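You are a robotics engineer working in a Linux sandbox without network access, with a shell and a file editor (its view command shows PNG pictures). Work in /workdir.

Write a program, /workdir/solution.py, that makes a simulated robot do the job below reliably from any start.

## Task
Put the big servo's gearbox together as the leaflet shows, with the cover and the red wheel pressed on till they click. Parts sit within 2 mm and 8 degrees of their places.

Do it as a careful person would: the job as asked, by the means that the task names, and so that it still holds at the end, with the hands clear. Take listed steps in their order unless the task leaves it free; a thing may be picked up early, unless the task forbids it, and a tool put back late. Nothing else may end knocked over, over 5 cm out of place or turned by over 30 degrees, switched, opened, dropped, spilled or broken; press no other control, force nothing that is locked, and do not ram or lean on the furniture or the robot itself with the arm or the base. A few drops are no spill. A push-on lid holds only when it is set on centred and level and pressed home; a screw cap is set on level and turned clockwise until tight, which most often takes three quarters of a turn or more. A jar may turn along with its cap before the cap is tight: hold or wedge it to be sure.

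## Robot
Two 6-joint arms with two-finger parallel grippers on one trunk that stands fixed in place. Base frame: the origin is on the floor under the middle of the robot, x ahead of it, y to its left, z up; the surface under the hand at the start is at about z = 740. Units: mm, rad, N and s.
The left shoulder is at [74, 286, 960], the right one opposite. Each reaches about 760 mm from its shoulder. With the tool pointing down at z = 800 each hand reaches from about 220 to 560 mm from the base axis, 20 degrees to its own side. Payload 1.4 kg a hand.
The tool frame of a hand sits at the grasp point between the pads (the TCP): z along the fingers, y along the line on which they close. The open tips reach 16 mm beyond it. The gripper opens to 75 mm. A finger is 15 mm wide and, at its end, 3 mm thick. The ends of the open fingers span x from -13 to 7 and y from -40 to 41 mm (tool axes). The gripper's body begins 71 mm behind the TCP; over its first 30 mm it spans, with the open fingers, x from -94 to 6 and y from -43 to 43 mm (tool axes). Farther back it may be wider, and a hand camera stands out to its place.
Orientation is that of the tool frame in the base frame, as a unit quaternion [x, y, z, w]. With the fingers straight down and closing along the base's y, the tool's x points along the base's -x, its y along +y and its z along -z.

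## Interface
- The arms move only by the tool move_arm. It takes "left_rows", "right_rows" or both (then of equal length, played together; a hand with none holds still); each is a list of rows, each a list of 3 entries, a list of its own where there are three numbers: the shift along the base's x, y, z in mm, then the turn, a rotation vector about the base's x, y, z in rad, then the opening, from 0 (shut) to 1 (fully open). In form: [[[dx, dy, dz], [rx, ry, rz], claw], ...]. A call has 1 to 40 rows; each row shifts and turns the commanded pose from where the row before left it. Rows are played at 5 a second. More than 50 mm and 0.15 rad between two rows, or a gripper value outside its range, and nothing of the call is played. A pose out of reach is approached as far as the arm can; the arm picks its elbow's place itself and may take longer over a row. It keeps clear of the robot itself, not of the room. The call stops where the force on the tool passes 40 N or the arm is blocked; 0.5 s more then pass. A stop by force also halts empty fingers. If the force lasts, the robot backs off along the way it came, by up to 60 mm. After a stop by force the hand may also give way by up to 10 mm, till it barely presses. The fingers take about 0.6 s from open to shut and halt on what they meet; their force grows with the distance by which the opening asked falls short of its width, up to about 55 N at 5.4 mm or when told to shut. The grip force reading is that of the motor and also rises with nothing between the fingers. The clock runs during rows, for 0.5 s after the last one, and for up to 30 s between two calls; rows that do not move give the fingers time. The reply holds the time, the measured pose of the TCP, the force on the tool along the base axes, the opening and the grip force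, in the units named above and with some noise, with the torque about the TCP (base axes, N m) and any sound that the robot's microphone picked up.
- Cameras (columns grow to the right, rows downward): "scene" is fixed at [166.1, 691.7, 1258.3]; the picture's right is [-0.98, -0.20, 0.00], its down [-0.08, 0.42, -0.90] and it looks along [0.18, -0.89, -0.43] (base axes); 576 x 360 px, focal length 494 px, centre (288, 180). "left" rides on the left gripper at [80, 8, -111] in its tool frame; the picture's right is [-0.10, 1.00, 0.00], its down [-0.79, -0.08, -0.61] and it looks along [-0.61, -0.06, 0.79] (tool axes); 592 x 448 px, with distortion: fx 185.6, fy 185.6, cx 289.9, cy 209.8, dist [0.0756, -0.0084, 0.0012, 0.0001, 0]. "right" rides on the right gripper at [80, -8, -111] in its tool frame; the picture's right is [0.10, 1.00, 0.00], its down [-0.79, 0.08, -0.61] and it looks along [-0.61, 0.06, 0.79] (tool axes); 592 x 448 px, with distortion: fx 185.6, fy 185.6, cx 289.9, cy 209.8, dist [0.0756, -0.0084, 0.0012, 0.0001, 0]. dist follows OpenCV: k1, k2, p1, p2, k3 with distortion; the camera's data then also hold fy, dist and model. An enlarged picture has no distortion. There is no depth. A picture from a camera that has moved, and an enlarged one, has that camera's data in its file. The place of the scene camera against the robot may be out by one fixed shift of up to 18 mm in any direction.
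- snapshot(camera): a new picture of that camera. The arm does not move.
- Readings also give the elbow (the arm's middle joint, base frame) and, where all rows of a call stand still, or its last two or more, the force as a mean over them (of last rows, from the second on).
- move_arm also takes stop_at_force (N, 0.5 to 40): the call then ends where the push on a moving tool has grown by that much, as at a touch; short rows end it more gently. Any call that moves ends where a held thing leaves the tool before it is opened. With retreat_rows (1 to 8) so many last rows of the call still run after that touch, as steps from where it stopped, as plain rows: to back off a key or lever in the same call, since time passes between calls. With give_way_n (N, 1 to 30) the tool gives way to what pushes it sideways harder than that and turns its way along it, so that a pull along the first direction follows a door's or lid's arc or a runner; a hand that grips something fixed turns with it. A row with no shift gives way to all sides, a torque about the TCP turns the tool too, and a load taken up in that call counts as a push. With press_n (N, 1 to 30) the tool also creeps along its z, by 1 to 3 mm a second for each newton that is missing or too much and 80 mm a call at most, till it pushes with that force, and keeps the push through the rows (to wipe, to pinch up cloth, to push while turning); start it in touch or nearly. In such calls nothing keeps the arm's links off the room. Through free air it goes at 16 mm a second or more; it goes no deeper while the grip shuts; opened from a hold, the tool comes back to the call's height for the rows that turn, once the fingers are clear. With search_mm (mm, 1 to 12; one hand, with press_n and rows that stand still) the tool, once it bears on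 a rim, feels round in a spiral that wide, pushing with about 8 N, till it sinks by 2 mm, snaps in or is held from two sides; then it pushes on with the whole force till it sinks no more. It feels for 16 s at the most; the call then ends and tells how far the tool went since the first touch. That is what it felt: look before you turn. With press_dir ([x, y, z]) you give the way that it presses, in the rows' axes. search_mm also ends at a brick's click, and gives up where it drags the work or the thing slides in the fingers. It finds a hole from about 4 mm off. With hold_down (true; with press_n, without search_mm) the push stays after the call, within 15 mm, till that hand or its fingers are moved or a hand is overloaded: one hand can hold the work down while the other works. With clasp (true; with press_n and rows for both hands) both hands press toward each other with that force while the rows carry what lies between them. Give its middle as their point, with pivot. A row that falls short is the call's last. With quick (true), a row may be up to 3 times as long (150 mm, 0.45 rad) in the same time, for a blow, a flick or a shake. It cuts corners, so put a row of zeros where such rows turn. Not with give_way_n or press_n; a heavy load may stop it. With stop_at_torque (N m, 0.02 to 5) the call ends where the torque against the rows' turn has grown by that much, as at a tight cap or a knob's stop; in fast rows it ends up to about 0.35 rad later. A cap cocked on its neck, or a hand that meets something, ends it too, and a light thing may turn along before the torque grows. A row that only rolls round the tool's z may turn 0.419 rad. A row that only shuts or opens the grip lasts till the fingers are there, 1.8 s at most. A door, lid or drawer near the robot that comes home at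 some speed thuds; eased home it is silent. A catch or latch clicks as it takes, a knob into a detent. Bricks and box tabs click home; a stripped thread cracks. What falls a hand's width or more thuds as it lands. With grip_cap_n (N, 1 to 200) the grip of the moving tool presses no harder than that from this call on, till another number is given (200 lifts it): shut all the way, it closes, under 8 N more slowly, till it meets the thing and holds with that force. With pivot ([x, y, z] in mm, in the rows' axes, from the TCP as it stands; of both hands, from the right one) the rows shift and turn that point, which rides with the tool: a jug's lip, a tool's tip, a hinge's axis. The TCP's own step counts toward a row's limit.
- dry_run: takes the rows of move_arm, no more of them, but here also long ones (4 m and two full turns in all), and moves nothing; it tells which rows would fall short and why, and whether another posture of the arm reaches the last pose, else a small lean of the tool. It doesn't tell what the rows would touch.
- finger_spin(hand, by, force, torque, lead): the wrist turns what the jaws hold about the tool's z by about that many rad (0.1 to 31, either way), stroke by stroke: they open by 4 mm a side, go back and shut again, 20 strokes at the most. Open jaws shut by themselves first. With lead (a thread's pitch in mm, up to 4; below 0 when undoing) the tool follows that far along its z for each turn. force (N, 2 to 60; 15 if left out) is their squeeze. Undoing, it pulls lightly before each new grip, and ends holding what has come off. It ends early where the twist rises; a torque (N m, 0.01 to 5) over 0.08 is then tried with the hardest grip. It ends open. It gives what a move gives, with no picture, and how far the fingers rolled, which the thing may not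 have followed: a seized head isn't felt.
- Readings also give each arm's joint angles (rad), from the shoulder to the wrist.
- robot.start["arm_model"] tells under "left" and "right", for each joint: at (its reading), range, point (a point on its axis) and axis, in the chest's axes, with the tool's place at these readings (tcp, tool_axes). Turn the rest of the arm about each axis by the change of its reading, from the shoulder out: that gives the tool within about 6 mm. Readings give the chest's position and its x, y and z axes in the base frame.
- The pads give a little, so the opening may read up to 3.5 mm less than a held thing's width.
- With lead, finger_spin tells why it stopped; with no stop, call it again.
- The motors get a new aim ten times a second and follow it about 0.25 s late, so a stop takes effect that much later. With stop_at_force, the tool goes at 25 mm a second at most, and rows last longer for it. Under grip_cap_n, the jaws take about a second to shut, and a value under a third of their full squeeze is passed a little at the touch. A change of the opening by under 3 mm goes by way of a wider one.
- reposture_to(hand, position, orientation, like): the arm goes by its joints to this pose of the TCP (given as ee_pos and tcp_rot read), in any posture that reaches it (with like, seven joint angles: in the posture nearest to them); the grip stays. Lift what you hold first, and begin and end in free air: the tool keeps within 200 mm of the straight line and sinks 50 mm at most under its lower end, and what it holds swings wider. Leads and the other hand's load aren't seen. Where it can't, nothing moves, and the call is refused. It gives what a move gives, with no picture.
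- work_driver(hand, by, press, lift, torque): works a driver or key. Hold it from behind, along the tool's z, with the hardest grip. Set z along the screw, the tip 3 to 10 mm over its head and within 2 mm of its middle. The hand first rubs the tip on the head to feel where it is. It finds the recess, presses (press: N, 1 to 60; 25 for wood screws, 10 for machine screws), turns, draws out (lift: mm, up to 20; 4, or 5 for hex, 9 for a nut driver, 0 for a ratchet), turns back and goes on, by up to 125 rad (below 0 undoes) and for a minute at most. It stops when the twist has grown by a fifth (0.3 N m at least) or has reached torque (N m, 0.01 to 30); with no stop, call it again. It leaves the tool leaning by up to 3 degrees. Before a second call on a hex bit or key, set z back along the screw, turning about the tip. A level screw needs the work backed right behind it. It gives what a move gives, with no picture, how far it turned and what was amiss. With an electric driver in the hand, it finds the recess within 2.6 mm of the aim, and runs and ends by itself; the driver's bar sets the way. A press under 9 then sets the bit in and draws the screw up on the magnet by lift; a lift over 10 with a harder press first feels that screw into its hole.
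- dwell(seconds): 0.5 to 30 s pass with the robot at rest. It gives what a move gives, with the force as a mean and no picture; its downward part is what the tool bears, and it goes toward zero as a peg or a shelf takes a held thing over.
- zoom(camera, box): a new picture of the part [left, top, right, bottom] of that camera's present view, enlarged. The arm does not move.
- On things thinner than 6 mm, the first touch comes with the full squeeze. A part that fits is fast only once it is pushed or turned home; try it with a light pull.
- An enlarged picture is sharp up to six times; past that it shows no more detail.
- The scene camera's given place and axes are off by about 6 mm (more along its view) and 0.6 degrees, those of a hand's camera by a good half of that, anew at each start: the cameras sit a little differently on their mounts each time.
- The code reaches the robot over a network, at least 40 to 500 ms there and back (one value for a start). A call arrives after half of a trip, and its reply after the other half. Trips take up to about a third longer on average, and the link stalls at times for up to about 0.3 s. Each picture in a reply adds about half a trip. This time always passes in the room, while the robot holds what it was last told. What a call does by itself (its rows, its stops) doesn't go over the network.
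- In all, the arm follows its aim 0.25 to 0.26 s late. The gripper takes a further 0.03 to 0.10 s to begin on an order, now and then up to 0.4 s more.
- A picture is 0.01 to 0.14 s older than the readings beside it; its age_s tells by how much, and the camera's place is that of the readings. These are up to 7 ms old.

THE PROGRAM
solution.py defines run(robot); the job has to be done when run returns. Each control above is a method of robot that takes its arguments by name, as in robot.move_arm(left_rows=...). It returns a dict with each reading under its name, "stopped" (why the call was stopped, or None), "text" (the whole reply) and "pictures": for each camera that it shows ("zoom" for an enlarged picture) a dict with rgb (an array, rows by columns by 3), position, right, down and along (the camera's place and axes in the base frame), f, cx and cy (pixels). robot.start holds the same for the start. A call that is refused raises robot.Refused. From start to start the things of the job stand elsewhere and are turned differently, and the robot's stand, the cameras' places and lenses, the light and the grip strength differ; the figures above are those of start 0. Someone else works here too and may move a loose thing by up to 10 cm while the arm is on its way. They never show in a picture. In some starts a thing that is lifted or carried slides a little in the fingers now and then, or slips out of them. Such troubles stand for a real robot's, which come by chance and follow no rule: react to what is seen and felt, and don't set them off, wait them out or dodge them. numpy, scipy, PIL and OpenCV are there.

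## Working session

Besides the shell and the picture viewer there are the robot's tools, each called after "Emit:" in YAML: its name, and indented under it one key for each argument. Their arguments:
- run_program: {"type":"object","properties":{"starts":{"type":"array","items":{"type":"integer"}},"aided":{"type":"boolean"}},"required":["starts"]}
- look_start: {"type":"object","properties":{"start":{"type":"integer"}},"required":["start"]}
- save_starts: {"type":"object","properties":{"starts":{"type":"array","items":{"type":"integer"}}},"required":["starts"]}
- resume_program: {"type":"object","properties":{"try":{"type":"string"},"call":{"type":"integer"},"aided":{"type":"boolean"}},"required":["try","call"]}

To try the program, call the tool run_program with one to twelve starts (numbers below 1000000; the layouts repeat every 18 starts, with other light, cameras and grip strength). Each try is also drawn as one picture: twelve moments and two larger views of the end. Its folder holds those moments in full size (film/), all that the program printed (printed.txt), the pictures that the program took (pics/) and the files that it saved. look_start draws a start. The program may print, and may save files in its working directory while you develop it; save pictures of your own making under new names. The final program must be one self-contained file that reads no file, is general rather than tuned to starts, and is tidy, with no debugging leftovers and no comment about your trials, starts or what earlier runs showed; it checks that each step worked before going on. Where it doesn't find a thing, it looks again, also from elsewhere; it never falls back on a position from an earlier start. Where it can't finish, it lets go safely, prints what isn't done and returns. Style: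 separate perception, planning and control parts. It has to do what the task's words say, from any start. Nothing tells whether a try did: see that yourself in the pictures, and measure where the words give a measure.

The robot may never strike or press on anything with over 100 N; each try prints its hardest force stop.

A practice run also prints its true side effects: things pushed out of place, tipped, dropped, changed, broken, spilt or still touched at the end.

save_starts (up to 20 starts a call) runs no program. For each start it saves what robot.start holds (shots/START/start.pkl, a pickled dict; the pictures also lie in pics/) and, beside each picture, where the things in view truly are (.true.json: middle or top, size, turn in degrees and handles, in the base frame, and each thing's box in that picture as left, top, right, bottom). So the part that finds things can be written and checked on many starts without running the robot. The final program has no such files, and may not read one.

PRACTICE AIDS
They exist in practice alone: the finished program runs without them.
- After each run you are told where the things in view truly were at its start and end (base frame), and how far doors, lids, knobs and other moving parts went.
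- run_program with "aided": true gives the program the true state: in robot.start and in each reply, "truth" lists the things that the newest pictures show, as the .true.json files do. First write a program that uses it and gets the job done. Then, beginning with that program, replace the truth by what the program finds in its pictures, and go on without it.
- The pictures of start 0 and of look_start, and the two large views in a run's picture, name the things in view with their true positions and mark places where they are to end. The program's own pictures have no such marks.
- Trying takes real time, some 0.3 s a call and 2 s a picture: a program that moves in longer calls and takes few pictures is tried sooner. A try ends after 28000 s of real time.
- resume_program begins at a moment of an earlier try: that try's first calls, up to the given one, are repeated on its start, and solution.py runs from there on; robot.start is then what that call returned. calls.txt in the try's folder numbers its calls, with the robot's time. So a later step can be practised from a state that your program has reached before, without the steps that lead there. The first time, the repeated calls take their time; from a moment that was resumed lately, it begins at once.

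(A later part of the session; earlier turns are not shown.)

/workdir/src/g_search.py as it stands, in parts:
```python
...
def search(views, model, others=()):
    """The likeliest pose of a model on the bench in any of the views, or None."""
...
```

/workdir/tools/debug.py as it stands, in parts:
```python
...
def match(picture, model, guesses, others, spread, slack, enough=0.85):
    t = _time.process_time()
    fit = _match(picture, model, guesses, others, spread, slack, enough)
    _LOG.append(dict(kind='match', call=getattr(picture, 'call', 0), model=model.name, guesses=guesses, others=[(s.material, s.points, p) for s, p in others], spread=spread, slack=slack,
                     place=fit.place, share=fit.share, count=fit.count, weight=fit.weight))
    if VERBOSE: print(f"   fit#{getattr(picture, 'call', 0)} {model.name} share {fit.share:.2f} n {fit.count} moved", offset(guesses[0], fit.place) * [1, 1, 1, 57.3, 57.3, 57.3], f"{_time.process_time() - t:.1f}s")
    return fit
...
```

Emit:
run_program:
  starts: [36,37]

```text
start 36: the program ran to its end; ended at 794 s after 647 calls; force stops 0; side effects: none; picture: runs/027_start36/film.png
truly, at the start (base frame, mm): nylon gear middle [366.0, -244.0, 746.0], turned -35.0 degrees; output gear middle [247.0, 86.0, 753.0], turned -68.0 degrees; gear cover middle [244.0, -28.0, 751.0], turned 28.0 degrees; servo wheel middle [459.0, -116.0, 745.0], turned -132.0 degrees; new propeller middle [345.0, -350.0, 746.0], turned 0.0 degrees; spinner nut middle [280.0, -415.0, 755.0], turned -90.0 degrees; cracked propeller middle [215.0, -490.0, 746.0], turned -90.0 degrees; leaflet middle [659.0, -6.0, 873.0], turned -103.0 degrees
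truly, at the end (base frame, mm): nylon gear middle [385.0, -21.0, 798.0], turned -2.0 degrees; output gear middle [385.0, -40.0, 806.0], turned -91.0 degrees; gear cover middle [385.0, -30.0, 797.0], turned -90.0 degrees; servo wheel middle [385.0, -40.0, 818.0], turned -90.0 degrees; spinner nut middle [280.0, -415.0, 755.0], turned -90.0 degrees; new propeller middle [345.0, -350.0, 746.0], turned 0.0 degrees; cracked propeller middle [215.0, -490.0, 746.0], turned -90.0 degrees; scrap tray middle [335.0, -695.0, 752.0], turned -90.0 degrees; leaflet middle [634.0, -520.0, 873.0], turned -90.0 degrees
 0.26 -0.94 51.89] tilt [0.6 0.2] yaw -0.2 F 2 held [  0.1    0.22 -24.73] [-8.4 -0. ] w 37.2 0.88 0.99
#584 cover ease         rel [ 0.33 -0.94 51.68] tilt [0.7 0.2] yaw -0.2 F 2 held [  0.18   0.21 -24.69] [-8.4 -0. ] w 37.2 0.88 0.98
#586 cover wiggle       rel [ 1.68 -0.32 47.8 ] tilt [1.1 0.5] yaw -0.1 F 3 held [  0.02   0.22 -24.76] [-8.4 -0. ] w 37.2 0.92 0.96
   #587 text: heard: snap
#592 SEATED cover True t 706 [ 1.2 -0.2  1.5  0.2 -0.6 -0.2] 0.96 0.96
#592 PLAN red wheel at [ 460. -123.] yaw 1: right cost 0.0 pitch 0.0 yaw 24->38 
#596  at [ 459.1 -127.5  734.9] in tool [ 1.5 -5.9 76.3] 0.91 0.95
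the red wheel is not where it was
#601 PLAN red wheel at [ 441. -200.] yaw 0: right cost 0.0 pitch 0.0 yaw 15->38 
#603  at [ 440.4 -200.4  734.6] in tool [-1.   0.9 74.9] 0.94 0.96
#605  at [ 440.2 -200.   734.8] in tool [-0.   0.9 33.6] 0.95 0.96
#607  at [ 439.7 -200.2  735. ] in tool [ 0.3  0.5 19.8] 0.92
#610 red w grip,go      F -2 held [  0.02  -0.   -19.84] [-0.5 -0.1] w 28.6 0.88
#612 red w go           rel [  1.82   1.31 112.2 ] tilt [ 0.2 -0.1] yaw -59.8 F -0 held [ -0.01   0.   -19.85] [-0.5 -0.1] w 28.6 0.94 0.87
#614 red w go           rel [ 1.48  0.4  93.14] tilt [ 0.2 -0.1] yaw -59.8 F 1 held [ -0.     0.01 -19.84] [-0.4 -0.1] w 28.6 0.94 0.81
#616 red w go           rel [ 0.32  0.37 82.73] tilt [ 0.4 -0.1] yaw -60.0 F 1 held [ -0.     0.01 -19.83] [-0.4 -0.1] w 28.6 0.95 0.85
#620 red w creep        rel [ 1.24 -1.8  82.14] tilt [ 0.9 -0.1] yaw -60.0 F -1 held [  0.    -0.01 -19.83] [-0.4 -0.1] w 28.6 0.94 0.83
#623 red w creep        rel [ 0.79 -1.24 82.38] tilt [ 0.7 -0.1] yaw -60.0 F -0 held [ -0.01  -0.   -19.83] [-0.4 -0.1] w 28.6 0.95 0.85
#629 red w creep        rel [ 0.98 -1.68 82.51] tilt [ 0.6 -0.1] yaw -60.0 F 0 held [ -0.     0.   -19.84] [-0.4 -0.1] w 28.6 0.94 0.81
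#635 red w creep        rel [ 0.45 -1.11 82.84] tilt [ 0.6 -0.2] yaw -60.0 F -1 held [ -0.01  -0.02 -19.84] [-0.4 -0.1] w 28.6 0.96 0.85
#637 red w ease         rel [-0.74  0.33 77.  ] tilt [-0.4 -0.3] yaw -60.1 F 0 held [ -0.     0.01 -19.83] [-0.4 -0.1] w 28.6 0.95 0.82
#639 red w ease         rel [-0.86  0.39 77.03] tilt [-0.4 -0.3] yaw -60.1 F 3 held [ -0.     0.   -19.83] [-0.4 -0.1] w 28.6 0.95 0.82
   #640 text: heard: snap
#641 red w wiggle       rel [ 1.1  -0.73 71.15] tilt [-0.3 -0. ] yaw -60.2 F 1 held [  0.01   0.01 -19.83] [-0.4 -0.1] w 28.6 0.94 0.81
#646 SEATED red wheel True t 789 [ 0.6 -0.4 -0.8  0.2 -0.3 -0.2] 0.92 0.97
The gearbox is together.

start 37: the program ran to its end; ended at 802 s after 668 calls; force stops 0; side effects: none; picture: runs/027_start37/film.png
truly, at the start (base frame, mm): nylon gear middle [364.0, 137.0, 746.0], turned -130.0 degrees; output gear middle [253.0, 131.0, 753.0], turned -154.0 degrees; gear cover middle [343.0, -61.0, 751.0], turned 88.0 degrees; servo wheel middle [475.0, -87.0, 745.0], turned 116.0 degrees; cracked propeller middle [265.0, -390.0, 746.0], turned -90.0 degrees; spinner nut middle [330.0, -315.0, 755.0], turned -90.0 degrees; scrap tray middle [385.0, -595.0, 752.0], turned -90.0 degrees; new propeller middle [395.0, -250.0, 746.0], turned 0.0 degrees; leaflet middle [654.0, 98.0, 873.0], turned -87.0 degrees; plywood rib middle [430.0, -759.0, 763.0], turned -90.0 degrees; leaflet middle [684.0, -420.0, 873.0], turned -90.0 degrees; plywood rib middle [430.0, -785.0, 763.0], turned -90.0 degrees
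truly, at the end (base frame, mm): nylon gear middle [435.0, 79.0, 798.0], turned -113.0 degrees; output gear middle [435.0, 60.0, 806.0], turned -137.0 degrees; gear cover middle [435.0, 70.0, 797.0], turned -90.0 degrees; servo wheel middle [435.0, 60.0, 818.0], turned 120.0 degrees; cracked propeller middle [265.0, -390.0, 746.0], turned -90.0 degrees; spinner nut middle [330.0, -315.0, 755.0], turned -90.0 degrees; new propeller middle [395.0, -250.0, 746.0], turned 0.0 degrees; scrap tray middle [385.0, -595.0, 752.0], turned -90.0 degrees; leaflet middle [684.0, -420.0, 873.0], turned -90.0 degrees
-0.1] w 28.9 1.00 0.81
#577 red w creep        rel [ 0.09 -1.64 85.19] tilt [-0.2  0.5] yaw -89.8 F -1 held [  0.35   0.07 -20.15] [-14.2  -0.1] w 28.9 0.99 0.81
#584 red w creep        rel [ 0.05 -1.67 85.2 ] tilt [-0.2  0.4] yaw -89.8 F 0 held [  0.35   0.07 -20.15] [-14.2  -0.1] w 28.9 0.99 0.81
#591 red w creep        rel [-0.08 -1.61 85.09] tilt [-0.2  0.4] yaw -89.8 F -0 held [  0.36   0.08 -20.14] [-14.2  -0.1] w 28.9 0.99 0.82
#598 red w creep        rel [-1.62  0.06 83.05] tilt [-0.6  0.1] yaw -89.9 F 0 held [  0.34   0.06 -20.16] [-14.2  -0.1] w 28.9 0.99 0.81
#605 red w creep        rel [-0.64 -0.96 83.38] tilt [-0.4  0.3] yaw -89.7 F -0 held [  0.35   0.07 -20.15] [-14.2  -0.1] w 28.9 0.99 0.80
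#607 red w go           rel [-1.54 -0.04 93.69] tilt [-0.6 -0.1] yaw -89.9 F -1 held [  0.22   0.05 -19.99] [-14.3   0. ] w 28.9 0.99 0.83
#609 red w go           rel [-0.98 -1.71 81.67] tilt [ 0.2 -0.3] yaw -90.1 F 1 held [  0.22   0.05 -19.98] [-14.3   0. ] w 28.9 1.00 0.80
#616 red w creep        rel [ 0.74 -2.69 86.08] tilt [0.4 0.1] yaw -89.8 F 1 held [  0.22   0.05 -19.99] [-14.3   0. ] w 28.9 0.99 0.82
#623 red w creep        rel [-0.42 -1.03 85.94] tilt [-0.  -0.2] yaw -89.8 F -1 held [  0.22   0.04 -19.99] [-14.3   0. ] w 28.9 0.99 0.81
#630 red w creep        rel [ 0.59 -1.57 85.38] tilt [0.1 0. ] yaw -89.7 F -1 held [  0.23   0.04 -19.98] [-14.3   0. ] w 28.9 0.99 0.82
#637 red w creep        rel [ 0.53 -1.44 85.2 ] tilt [ 0. -0.] yaw -89.7 F -0 held [  0.22   0.04 -19.99] [-14.3   0. ] w 28.9 1.00 0.81
#643 red w creep        rel [-1.92  1.16 81.61] tilt [-0.5 -0.5] yaw -89.7 F 0 held [  0.22   0.04 -19.99] [-14.3   0. ] w 28.9 1.00 0.80
#650 red w creep        rel [ 0.22 -1.16 82.38] tilt [-0.  -0.1] yaw -89.7 F -2 held [  0.22   0.05 -20.  ] [-14.4   0. ] w 28.9 1.00 0.80
#655 red w creep        rel [-0.06 -0.85 82.5 ] tilt [-0.1 -0.2] yaw -89.8 F -0 held [  0.22   0.05 -19.99] [-14.3   0. ] w 28.5 0.99 0.81
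#658 red w creep        rel [-0.28 -0.61 82.24] tilt [-0.1 -0.2] yaw -89.6 F -2 held [  0.21   0.05 -20.  ] [-14.4   0. ] w 28.5 0.99 0.80
#660 red w ease         rel [-0.58 -0.24 77.19] tilt [-0.5 -0.6] yaw -89.7 F -0 held [  0.21   0.05 -20.  ] [-14.4   0. ] w 28.5 0.99 0.79
   #661 text: heard: snap
#662 red w ease         rel [ 0.59 -1.11 72.02] tilt [-0.5 -0.6] yaw -89.6 F 0 held [  0.22   0.04 -19.99] [-14.3   0. ] w 28.2 1.00 0.77
#667 SEATED red wheel True t 797 [ 0.1 -0.3 -0.6  0.4  0.   0.3] 0.88 0.95
The gearbox is together.
```

```bash
cd /workdir && cat > tools/brief.py <<'E'
import sys,re,glob
for d in sorted(glob.glob(f'runs/{sys.argv[1]}*')):
    print('==',d); seq=[]
    def out():
        if seq: print('   ',' '.join(seq)); seq.clear()
    for l in open(d+'/printed.txt'):
        l=l.rstrip(); m=re.match(r'#(\d+) (nylon|outpu|cover|red w) (\S*) +rel \[([^\]]*)\]',l)
        if m:
            v=[float(x) for x in m[4].split()]; seq.append(f"{m[3][:1]}({v[0]:.1f},{v[1]:.1f},{v[2]:.0f})" if len(sys.argv)>2 else f"{m[3][:1]}{v[2]:.0f}")
        elif 'heard' in l: seq.append(l.split()[-1].upper())
        elif re.match(r'#\d+  at',l): seq.append('at' if len(sys.argv)<=2 else 'at'+re.search(r'tool (\[.*\])',l)[1])
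        elif re.match(r'#\d+ \S+.*held',l): seq.append('held'+re.sub(r' +',' ',l.split('held')[1]))
        else: out(); print(re.sub(r' +',' ',l)[:170])
    out()
E
python3 tools/brief.py 027 v
```

```text
== runs/027_start36
#16 calibrated right [-15. 5. 8. 3. 13. -13. 2. 5. 3. 3. 5. 3.] [387. -33. 739.] 90 n 7
#27 calibrated left [ 35. 1. 5. -44. 64. -43. -2. 3. 4. 9. 7. 4.] [388. -33. 739.] 89 n 12
#27 PLAN nylon gear at [ 365. -248.] yaw 2: right cost 0.0 pitch 0.0 yaw 10->40
    at[-2.5 -2.  71.7] at[-2.9  1.1 33.3] at[-2.4  0.7 20.4] at[-4.4  0.9 20.6]
the nylon gear is not seen in the hand
#43 PLAN nylon gear at [ 387. -247.] yaw 0: right cost 0.0 pitch 0.0 yaw 9->40
    at[-3.  -1.1 73.7] at[-0.9 -0.4 35.1] at[-2.1 -0.7 21.4] held [ 2.19 0.05 -21.32] [-0.7 -0.7] w 8.0 0.78 g(0.5,1.2,95) g(0.5,-0.1,76) g(1.4,-1.1,68) e(-0.4,0.8,61) c(0.5,-0.4,62) c(0.5,-0.6,63) c(0.8,-1.0,65) c(1.4,-1.8,65) c(0.5,-0.8,65) e(0.4,-0.7,64) e(-0.6,0.4,60) e(-0.2,-0.0,56) e(-0.2,-0.0,52)
#102 SEATED nylon gear True t 151 [-0.1 0.1 -0.2 0. -0. -0.1] 0.95 1.00
#102 PLAN output gear at [254. 88.] yaw -11: right cost 0.0 pitch 0.0 yaw 63->38
    at[ 1.5  0.7 77.2] at[ 0.2  0.9 44.8] at[-2.4  0.4 28.8] held [ 2.22 0.06 -28.73] [ 0.4 -0.6] w 7.6 0.88 g(-4.1,1.6,92) g(0.6,-2.5,77) g(0.4,-1.5,67) c(1.8,-2.0,66) c(1.4,-1.5,66) e(0.6,-0.4,63) e(0.6,-0.5,63) e(0.6,-0.5,63) g(-1.0,1.3,67) g(2.5,-1.7,67) c(1.9,-2.0,67) c(1.5,-1.5,67) e(-0.8,1.1,57) e(-0.8,1.0,53)
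#151 SEATED output gear True t 210 [-0.8 0.9 1. 0.1 0.2 -0. ] 0.97 0.97
#151 PLAN cover at [247. -32.] yaw -153: left cost 1.1 pitch -0.12 yaw 27->269
    at[ 4.8  2.2 74. ] at[ 1.6 -0.1 38.3] at[ 0.2  0.6 27.6] at[ 0.8  4.2 29.7] at[ 0.2  0.5 27.3] at[ 0.1  0.4 27.2] held [ -0.44 0.09 -26.23] [-8.3 0.4] w 37.3 1.00 g(0.9,2.1,98) g(-0.3,1.0,80) g(-0.3,1.5,71) c(-2.7,-2.8,71) e(0.0,-0.3,60) e(0.1,-0.3,60) e(0.2,-0.2,60) g(3.9,3.2,69) g(-0.9,0.8,69) c(-2.5,-2.1,69) e(-0.3,-0.2,63) c(-2.5,-2.1,66) c(-0.6,-0.2,67) c(-0.9,-1.1,67) c(-2.2,-2.4,67) e(0.4,0.1,59) e(0.7,0.2,59) c(-1.1,-1.4,62) c(-1.3,-1.5,66) e(-0.4,-0.6,63) c(-1.0,-1.3,65) e(0.3,-0.2,61) c(-1.1,-1.4,64) g(1.7,1.4,69) g(0.2,2.1,66) c(0.4,0.1,67) c(1.2,0.5,67) c(-0.8,-1.6,67) e(0.6,-0.5,62) e(1.5,0.4,59) c(0.5,-0.8,61) e(0.6,-0.7,60) e(0.7,-0.7,60) g(4.3,2.1,69) g(0.9,1.3,66) c(-0.6,0.8,66) c(-1.2,0.3,67) c(-1.4,-0.6,68) c(-0.8,-0.2,68) c(-1.9,-1.1,68) c(-1.1,-0.3,68) c(0.1,0.6,69) c(2.4,2.9,69) g(4.7,5.0,73) g(1.4,2.0,65) c(1.1,1.9,67) c(-0.7,0.3,67) c(-1.6,-0.3,67) c(-1.8,-0.4,68) e(1.4,2.5,58) c(-0.6,0.7,61) e(0.3,1.5,59) c(0.3,1.5,59) c(0.6,1.8,62) c(0.1,1.5,63) c(-0.1,0.6,64) c(0.8,1.6,64) c(4.1,4.6,64) g(6.0,6.3,71) g(0.8,1.8,66) c(1.1,-0.0,68) c(-1.4,-2.3,68) c(-1.8,-2.5,68) e(0.5,-0.4,60) c(0.8,-0.1,60) c(-0.5,-1.1,63) c(-1.8,-2.7,67) e(0.3,-0.9,60) e(0.3,-0.8,60) e(0.4,-0.7,60) g(1.4,0.9,71)
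the cover does not go into its seat
#512 PLAN cover at [246. -30.] yaw -153: left cost 1.1 pitch -0.12 yaw 27->269
    at[ 6.9 -0.8 81.8] at[ 0.6  0.9 40. ] at[-0.6  1.4 25.5] held [ 0.19 0.22 -24.69] [-8.5 -0. ] w 37.2 0.99 g(0.6,2.3,94) g(-1.7,0.6,77) g(0.8,2.2,64) c(-2.1,-2.5,65) c(-2.2,-2.6,65) c(-2.6,-3.0,65) c(-2.4,-2.9,65) c(-3.5,-3.9,65) c(-2.9,-3.4,66) c(-1.7,-2.3,66) e(0.4,-0.3,57) e(0.4,-0.4,57) e(0.5,-0.2,57) e(-0.4,-1.0,54) e(0.3,-0.9,52) e(0.3,-0.9,52) w(1.7,-0.3,48) SNAP
#592 SEATED cover True t 706 [ 1.2 -0.2 1.5 0.2 -0.6 -0.2] 0.96 0.96
#592 PLAN red wheel at [ 460. -123.] yaw 1: right cost 0.0 pitch 0.0 yaw 24->38
    at[ 1.5 -5.9 76.3]
the red wheel is not where it was
#601 PLAN red wheel at [ 441. -200.] yaw 0: right cost 0.0 pitch 0.0 yaw 15->38
    at[-1.   0.9 74.9] at[-0.   0.9 33.6] at[ 0.3  0.5 19.8] held [ 0.02 -0. -19.84] [-0.5 -0.1] w 28.6 0.88 g(1.8,1.3,112) g(1.5,0.4,93) g(0.3,0.4,83) c(1.2,-1.8,82) c(0.8,-1.2,82) c(1.0,-1.7,83) c(0.5,-1.1,83) e(-0.7,0.3,77) e(-0.9,0.4,77) SNAP w(1.1,-0.7,71)
#646 SEATED red wheel True t 789 [ 0.6 -0.4 -0.8 0.2 -0.3 -0.2] 0.92 0.97
The gearbox is together.
== runs/027_start37
#16 calibrated left [ 34. 0. 6. -22. 15. -0. 2. 2. 1. 5. -9. -2.] [433. 57. 739.] 87 n 6
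#27 calibrated right [-39. 23. -8. 68. 17. -37. 1. 1. -3. 6. 1. 1.] [435. 60. 739.] 88 n 11
#27 PLAN nylon gear at [366. 132.] yaw -0: left cost 0.1 pitch 0.0 yaw -29->-12
    at[-4.4  1.4 71.8] at[-1.8 -0.9 35. ] at[-2.5  0.6 22. ] held [ 2.2 -0.23 -21.68] [-0.4 0.6] w 8.0 0.87 g(0.1,-2.3,95) g(1.2,0.9,74) g(0.7,-0.9,67) c(-0.6,-1.6,67) e(0.4,0.7,60) e(0.1,0.2,55) e(0.1,0.2,52)
#60 SEATED nylon gear True t 100 [ 0. 0.3 0. 0. -0. -0.3] 0.95 1.00
#60 PLAN output gear at [255. 129.] yaw -11: left cost 0.2 pitch -0.12 yaw -41->-34
    at[ 3.3 -5.3 76.4] at[ 1.1  0.1 43.2] at[-1.3 -0.4 30.5] held [ 1.75 -0.08 -30.85] [-7. 0.1] w 7.2 0.94 g(2.3,0.8,96) g(0.1,1.2,75) g(-0.1,0.3,68) c(-1.1,-1.4,66) e(-0.5,-0.4,63) e(-0.5,-0.5,63) e(-0.5,-0.6,63) g(1.6,2.6,67) g(0.1,2.7,69) c(-1.6,-2.6,69) e(0.4,0.6,60) c(-0.0,-0.1,62) e(0.2,0.1,62) e(0.4,0.4,62) g(3.1,4.5,69) g(0.9,1.9,63) c(-0.3,-0.4,64) c(0.8,-0.9,63) e(1.1,0.4,61) e(1.0,0.5,61) e(0.8,0.7,61) g(3.4,4.7,68) g(2.6,1.4,63) c(-2.0,-0.7,63) c(-2.0,-0.6,63) e(-1.9,-0.5,63) c(-1.6,-0.6,63) c(-2.2,-1.3,63) c(-1.8,-0.5,63) e(-1.8,-0.4,63) g(0.7,3.3,68) g(-0.2,-1.0,70) c(-1.4,-2.2,70) e(0.6,0.8,60) e(0.5,0.9,60) e(0.6,1.1,60) g(2.9,4.9,70) g(1.1,1.9,64) c(-1.0,-1.9,64) e(-0.8,-1.4,63) e(-0.7,-1.3,62) e(-0.7,-1.3,62) g(1.4,2.0,69)
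the output gear does not go into its seat
#213 PLAN output gear at [252. 130.] yaw -3: left cost 0.2 pitch -0.12 yaw -41->-34
    at[ 4.1 -0.2 78. ] at[ 2.4  0.4 43.9] at[-0.3  1.  30.5] held [ -0.12 -0.1 -30.95] [-7.4 0. ] w 7.3 0.90 g(0.6,1.0,95) g(1.9,-1.5,74) g(-2.2,-1.6,66) c(-1.4,-2.4,66) c(-1.3,-2.2,66) c(-1.3,-2.2,66) c(-1.2,-2.0,66) c(-1.3,-2.1,66) c(-1.3,-2.1,66) c(-1.4,-2.1,66) c(-1.5,-2.2,66) c(-1.5,-2.2,66) c(-1.4,-2.0,66) c(-1.4,-2.1,67) c(-1.4,-2.0,67) c(-1.4,-2.0,67) c(-1.5,-2.1,67) g(-0.0,0.2,70) g(-1.5,-2.9,69) c(-2.3,-3.6,70) c(-2.0,-3.0,70) c(-2.1,-3.0,70) c(-2.1,-2.9,70) c(-2.1,-2.9,70) c(-2.1,-2.9,70) c(-2.1,-2.8,70) c(-1.9,-3.0,70) c(-1.9,-2.9,70) c(-2.0,-2.9,70) c(-1.9,-2.4,70) e(0.6,1.3,57) e(0.4,1.0,54) e(0.5,1.0,53)
#308 SEATED output gear True t 362 [0.5 0.9 0.8 0.1 0. 0.4] 0.83 0.96
#313 PLAN cover at [338. -76.] yaw -94: right cost 10.0 pitch 0.0 yaw 86->360 RELAY [268. 28.] 180
    at[-11.4  11.8  76.4] at[-7.5  9.7 37.8] at[-2.6  0.3 23.7] held [ 2.55 0.24 -23.28] [-0.8 -0.7] w 37.2 1.00
#330 PLAN cover at [269. 25.] yaw -178: left cost 0.6 pitch 0.0 yaw 2->268
    at[-4.9  1.6 74.9] at[-1.   2.3 38.3] at[-1.9  1.5 23.4] held [ 1.3 -0.3 -22.75] [-1.7 0.8] w 37.2 0.99 g(0.4,0.8,96) g(0.1,0.1,76) g(0.3,0.1,68) c(-2.4,-3.5,68) c(-2.4,-3.6,68) c(-2.4,-3.8,68) c(-2.4,-3.7,68) c(-2.0,-3.2,68) e(0.5,0.2,58) e(0.5,0.3,57) c(-1.0,-2.0,59) c(-1.4,-2.4,63) c(-2.1,-3.4,67) c(-2.1,-3.5,67) c(-1.7,-3.0,67) c(-2.0,-3.2,67) c(-1.9,-3.1,67) g(-0.4,-0.7,68) g(0.9,-0.2,70) c(-2.9,-3.5,70) c(-2.9,-3.6,70) c(-2.9,-3.6,70) c(-3.0,-3.5,70) c(-3.0,-3.6,70) c(-3.1,-3.6,70) c(-3.2,-3.7,70) c(-3.2,-3.7,70) c(-3.4,-3.7,70) c(-3.3,-3.9,70) c(-3.3,-4.0,70) c(-3.1,-3.7,70) c(-3.2,-3.7,70) c(-3.2,-3.6,70) g(-3.0,-3.5,70) g(-1.6,-2.9,71) c(-1.0,-3.5,71) e(2.1,0.8,57) e(2.3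,1.0,55) e(2.1,0.8,55) w(2.8,-1.6,55) e(2.7,-1.7,55) w(0.7,-1.9,53) e(0.9,-1.6,52) w(0.5,-0.3,48) SNAP
#490 SEATED cover True t 591 [ 0.6 -0.1 1. 0.1 -0.6 -0.3] 0.89 1.00
#490 PLAN red wheel at [ 467. -107.] yaw 0: right cost 2.1 pitch -0.24 yaw 25->43
    at[12.3  5.8 77.1] at[ 6.1  0.8 35.1] at[ 0.   0.5 19.5] held [ 0.38 0.06 -20.13] [-14.2 -0.1] w 28.9 0.99 g(2.2,1.8,110) g(1.5,-1.5,94) g(-1.0,-2.4,83) c(0.1,-1.5,83) c(-1.1,-0.5,83) c(-1.0,-0.9,83) c(-0.1,-2.0,85) c(0.5,-2.6,85) c(-0.2,-1.9,85) c(-0.3,-1.7,85) c(-0.3,-1.7,85) c(-0.3,-1.8,85) c(0.1,-1.6,85) c(0.1,-1.7,85) c(-0.1,-1.6,85) c(-1.6,0.1,83) c(-0.6,-1.0,83) g(-1.5,-0.0,94) g(-1.0,-1.7,82) c(0.7,-2.7,86) c(-0.4,-1.0,86) c(0.6,-1.6,85) c(0.5,-1.4,85) c(-1.9,1.2,82) c(0.2,-1.2,82) c(-0.1,-0.8,82) c(-0.3,-0.6,82) e(-0.6,-0.2,77) SNAP e(0.6,-1.1,72)
#667 SEATED red wheel True t 797 [ 0.1 -0.3 -0.6 0.4 0. 0.3] 0.88 0.95
The gearbox is together.
```

```bash
cd /workdir && wc -l src/*.py tools/*.py && cat src/a_geometry.py src/c_models.py
```

```text
   150 src/a_geometry.py
   207 src/b_tracker.py
   111 src/c_models.py
   133 src/d_kinematics.py
   145 src/e_eyes.py
   220 src/f_arm.py
   124 src/g_search.py
   102 src/h_planner.py
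   109 src/i_fitter.py
   229 src/j_job.py
    10 tools/an1.py
    12 tools/an2.py
    11 tools/ba_brass.py
    14 tools/ba_cover.py
    27 tools/ba_finger.py
    36 tools/ba_parts.py
    54 tools/ba_servo.py
    14 tools/brief.py
    22 tools/cal5.py
    16 tools/cog.py
    94 tools/debug.py
    66 tools/dev.py
    32 tools/fitkin.py
    10 tools/grid.py
    19 tools/jlib.py
    28 tools/kin.py
    40 tools/lab_parts.py
    57 tools/lib0.py
    15 tools/mont.py
     4 tools/ov.py
    13 tools/reach.py
    13 tools/reach2.py
     7 tools/show.py
    10 tools/stiff.py
     5 tools/surv.py
    18 tools/t_plan.py
    21 tools/t_search.py
    67 tools/trk.py
     8 tools/truths.py
     9 tools/v_search.py
  2282 total
import cv2
import numpy as np
from scipy.spatial import ConvexHull
from scipy.spatial.transform import Rotation


# ======================================================================================
# Geometry: poses are 4 x 4 matrices, lengths are mm, angles are rad
# ======================================================================================

def rot_matrix(vector):
    return cv2.Rodrigues(np.asarray(vector, float).reshape(3, 1))[0]


def rot_vector(matrix):
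    return Rotation.from_matrix(matrix).as_rotvec()


def pose(position=(0, 0, 0), rotation=None):
    result = np.eye(4)
    result[:3, 3] = position
    if rotation is not None:
        result[:3, :3] = rotation
    return result


def upright(position, yaw=0.0):
    return pose(position, rot_matrix([0, 0, yaw]))


def inverse(t):
    return pose(-t[:3, :3].T @ t[:3, 3], t[:3, :3].T)


def apply(t, points):
    return np.asarray(points, float) @ t[:3, :3].T + t[:3, 3]


def nudged(t, step):
    """The pose shifted by step[:3] and turned by step[3:], both in its own axes."""
    return t @ pose(step[:3], rot_matrix(step[3:]))


def offset(a, b):
    """The step that nudges pose a into pose b."""
    d = inverse(a) @ b
    return np.r_[d[:3, 3], rot_vector(d[:3, :3])]


def yaw_of(t):
    return np.arctan2(t[1, 0], t[0, 0])


def tilt_of(t):
    return np.arccos(np.clip(t[2, 2], -1, 1))


def wrap(angle, period=2 * np.pi):
    return (angle + period / 2) % period - period / 2


def unit(v):
    return v / np.maximum(np.linalg.norm(v, axis=-1, keepdims=True), 1e-9)


class Solid:
    """A convex body of one material, with the planes and edges of its hull."""

    def __init__(self, material, points):
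        self.material = material
        self.points = np.asarray(points, float)
        hull = ConvexHull(self.points)
        self.planes = np.unique(hull.equations.round(6), axis=0)
        ends, faces = [], []
        for i, (triangle, neighbours) in enumerate(zip(hull.simplices, hull.neighbors)):
            for k, j in enumerate(neighbours):
                if j > i and hull.equations[i, :3] @ hull.equations[j, :3] < 0.99999:
                    ends.append(np.delete(triangle, k))
                    faces.append(hull.equations[[i, j]])
        self.ends = np.array(ends)
        self.faces = np.array(faces)

    def outline(self, eye, spacing):
        """Points on the silhouette seen from eye, and the outward direction at each."""
        facing = self.faces[:, :, :3] @ eye + self.faces[:, :, 3] > 0
        rim = facing[:, 0] != facing[:, 1]
        a, b = self.points[self.ends[rim, 0]], self.points[self.ends[rim, 1]]
        outward = unit(np.cross(b - a, a - eye))
        outward *= np.sign(np.sum(outward * self.faces[rim, :, :3].sum(1), 1))[:, None]
        length = np.linalg.norm(b - a, axis=1)
        end = np.cumsum(length)
        along = np.arange(spacing / 2, end[-1] if len(end) else 0, spacing)
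        k = np.searchsorted(end, along)
        share = (end[k] - along) / length[k]
        return b[k] + (a[k] - b[k]) * share[:, None], outward[k]

    def hit(self, eye, rays):
        """How far along each ray from eye the body is entered (inf where it is missed)."""
        rate = rays @ self.planes[:, :3].T
        gap = self.planes[:, :3] @ eye + self.planes[:, 3]
        reach = -gap / np.where(np.abs(rate) < 1e-12, 1e-12, rate)
        enter = np.where(rate < 0, reach, 0).max(1)
        leave = np.where(rate >= 0, reach, np.inf).min(1)
        return np.where(enter < leave, enter, np.inf)


class Cog(Solid):
    """A toothed disc. Its outline is the edge of its top face, tooth by tooth.

    With plain sides, which look like the top, it is the lower edge on the near side instead.
    """

    def __init__(self, material, teeth, root, tip, bottom, top, foot=0.62, crown=0.34, plain_sides=False):
        super().__init__(material, ring([(tip - 0.2, bottom), (tip - 0.2, top)], 24))
        angle = (np.arange(teeth)[:, None] + np.array([-foot, -crown, crown, foot]) / 2).ravel() * 2 * np.pi / teeth
        radius = np.tile([root, tip, tip, root], teeth)
        self.rim = np.c_[radius * np.cos(angle), radius * np.sin(angle), np.full(len(angle), top)]
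        self.drop = top - bottom if plain_sides else 0.0
        self.blurred = lathe(material, [((root + tip) / 2, z) for z in (top - self.drop - 0.1, top)], sides=32)

    def outline(self, eye, spacing):
        following = np.roll(self.rim, -1, 0)
        points, outward = (self.rim + following) / 2, unit(np.cross(following - self.rim, [0, 0, 1]))
        if not self.drop:
            return points, outward
        nearness = np.sum(unit(points[:, :2]) * unit((eye - points)[:, :2]), 1)
        points[nearness > 0, 2] -= self.drop
        keep = (np.abs(nearness) > 0.6) | (np.arange(len(points)) % 4 == 1)
        return points[keep], outward[keep]


def ring(profile, sides, x=0.0, y=0.0):
    angle = np.arange(sides) * 2 * np.pi / sides
    grow = 2 / (1 + np.cos(np.pi / sides))
    return [(x + grow * r * np.cos(a), y + grow * r * np.sin(a), z) for r, z in profile for a in angle]


def block(material, half_x, half_y, bottom, top, chamfer=0.0, x=0.0, foot_chamfer=0.0):
    """An upright box with chamfered top and side edges."""
    c, f = chamfer, foot_chamfer
    corner = [(half_x - c, half_y - c, top), (half_x, half_y - c, top - c), (half_x - c, half_y, top - c),
              (half_x, half_y - c, bottom + f), (half_x - c, half_y, bottom + f)]
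    if f:
        corner.append((half_x - c, half_y - c, bottom))
    return Solid(material, [(x + sx * a, sy * b, z) for a, b, z in corner for sx in (1, -1) for sy in (1, -1)])


def lathe(material, profile, x=0.0, y=0.0, sides=20):
    """An upright round body from (radius, height) pairs."""
    return Solid(material, ring(profile, sides, x, y))


# ======================================================================================
# Perception: the shapes of the servo, its parts and the fingers
# ======================================================================================

BENCH = 740.0
DECK = 51.2
MOTOR_PINION, MIDDLE_PIN, OUTPUT_PIN = 25.15, 9.0, -10.1


class Model:
    """Solids in a frame whose origin is the middle of the underside.

    grain is the size of the finest detail that a fit has to tell apart. The teeth or holes repeat
    so many times around, and a fit tries so many turns within one such period.
    """

    def __init__(self, name, solids, grain, repeats=1, trials=1, spacing=1.0):
        self.name, self.solids, self.grain, self.spacing = name, solids, grain, spacing
        self.period = 2 * np.pi / repeats
        self.turns = wrap(np.arange(trials) * self.period / trials, self.period)
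        points = np.vstack([solid.points for solid in solids])
        self.height = points[:, 2].max()
        self.radius = np.linalg.norm(points[:, :2], axis=1).max()

    def at(self, place):
        return [(solid, place) for solid in self.solids]

    def plain(self):
        """The model as it looks from afar, where teeth and small holes blur."""
        return Model(self.name, [s.blurred if isinstance(s, Cog) else s for s in self.solids if s.material != "hole"], 0.6)


def servo_solids():
    solids = [block("plate", 56.05, 32, 0, 7.1, 1), block("case", 35, 19, 7.1, 23.7, 0.76),
              block("blue", 35, 18.96, 23.72, 44.93, 0.76), block("deck", 31.88, 15.72, 44.93, DECK, 1.57),
              lathe("brass", [(3.13, DECK), (3.13, 54.8)], MOTOR_PINION),
              lathe("pin", [(2.44, DECK), (2.44, 59.0), (1.2, 61.0)], OUTPUT_PIN),
              lathe("pin", [(1.74, DECK), (1.74, 60.1), (1.0, 61.8)], MIDDLE_PIN)]
    solids += [block("case", 3.5, 14.3, 7.1, 25.3, 1, x) for x in (-38.5, 38.5)]
    return solids + [lathe("screw", [(3.06, 7.1), (3.06, 7.4)], x, y, 12) for x in (-48.2, 48.2) for y in (-24.1, 24.1)]


def nylon_solids():
    return [Cog("nylon", 52, 12.40, 13.42, 0, 3.6), lathe("nylon", [(5.45, 3.6), (5.45, 12.0)]),
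            lathe("bore", [(2.0, 12.0), (2.0, 12.1)])]


def brass_solids():
    return [Cog("brass", 50, 13.35, 14.26, 4.72, 10.36, 0.5, 0.42, True), lathe("brass", [(4.37, 0), (4.37, 20.7)]),
            lathe("pin", [(3.45, 20.7), (3.45, 25.1), (2.33, 27.2)])]


def cover_solids():
    return [block("cover", 35, 18.6, 0, 21.72, 1.41, foot_chamfer=0.86),
            lathe("ring", [(7.95, 21.62), (7.95, 21.9)], OUTPUT_PIN, sides=32)]


def wheel_solids():
    holes = [(0, 0, 1.5)] + [(11 * np.cos(a), 11 * np.sin(a), 1.3) for a in np.arange(12) * np.pi / 6]
    return ([lathe("red", [(15, 6.9), (15, 11)], sides=48), lathe("red", [(7.35, 0), (7.35, 6.9)])]
            + [lathe("hole", [(r, 11), (r, 11.1)], x, y, 8) for x, y, r in holes])


SERVO = Model("servo", servo_solids(), 0.6, spacing=1.5)
NYLON = Model("nylon gear", nylon_solids(), 0.16, 52, 3)
BRASS = Model("output gear", brass_solids(), 0.16, 50, 3)
COVER = Model("cover", cover_solids(), 0.6)
WHEEL = Model("red wheel", wheel_solids(), 0.35, 12, 6)


class Part:
    """A part and how it is fitted. Heights are those of its underside, in the servo's frame.

    It may first touch the servo at touch, has to be centred at gate and ends at home.
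    The fingertips hold it at tips above its underside, where it is width wide.
    """

    def __init__(self, model, x, touch, gate, home, tips, width, opening, snaps=False):
        self.model, self.name, self.round = model, model.name, model is not COVER
        self.x, self.touch, self.gate, self.home = x, touch, gate, home
        self.tips, self.width, self.opening, self.snaps = tips, width, opening, snaps
        self.seat = pose([x, 0, home])

    def held_at(self, width):
        return self.width - 4.5 < width < self.width + 2


PARTS = [Part(NYLON, MIDDLE_PIN, 63.0, 63.0, 52.2, 5.8, 10.9, 30),
         Part(BRASS, OUTPUT_PIN, 62.0, 62.0, 52.2, 13.5, 8.8, 26),
         Part(COVER, 0.0, 63.0, 59.5, 45.6, 8.0, 38.0, 58, snaps=True),
         Part(WHEEL, OUTPUT_PIN, 80.0, 80.0, 72.3, 3.5, 30.0, 48, snaps=True)]


def assembled(parts):
    """The servo with these parts in their seats."""
    added = [Solid(solid.material, apply(part.seat, solid.points)) for part in parts for solid in part.model.solids]
    return Model("servo", SERVO.solids + added, SERVO.grain, spacing=SERVO.spacing)


FINGERTIP, PAD_MIDDLE = 16.0, -2.0
FINGER_SECTIONS = [  # z, front x, back x, then y beyond half the opening: inner and outer front, outer and inner back
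    (FINGERTIP, 4.46, -8.33, -0.1, 2.8, 2.8, 0.0), (-11.28, 4.69, -32.23, 0.44, 7.52, 3.17, 0.87),
    (-46.29, 4.46, -59.66, 2.3, 22.28, 16.62, 2.6), (-62.0, 6.5, -90.0, 3.1, 23.9, 23.9, 5.2)]


def fingers(width):
    """Both fingers in the tool frame."""
    rims = [[(x, width / 2 + y, z) for x, y in zip((front, front, back, back), ys)] for z, front, back, *ys in FINGER_SECTIONS]
    return Model("fingers", [Solid("finger", np.array(a + b) * [1, side, 1]) for side in (1, -1) for a, b in zip(rims, rims[1:])], 0.6)
```

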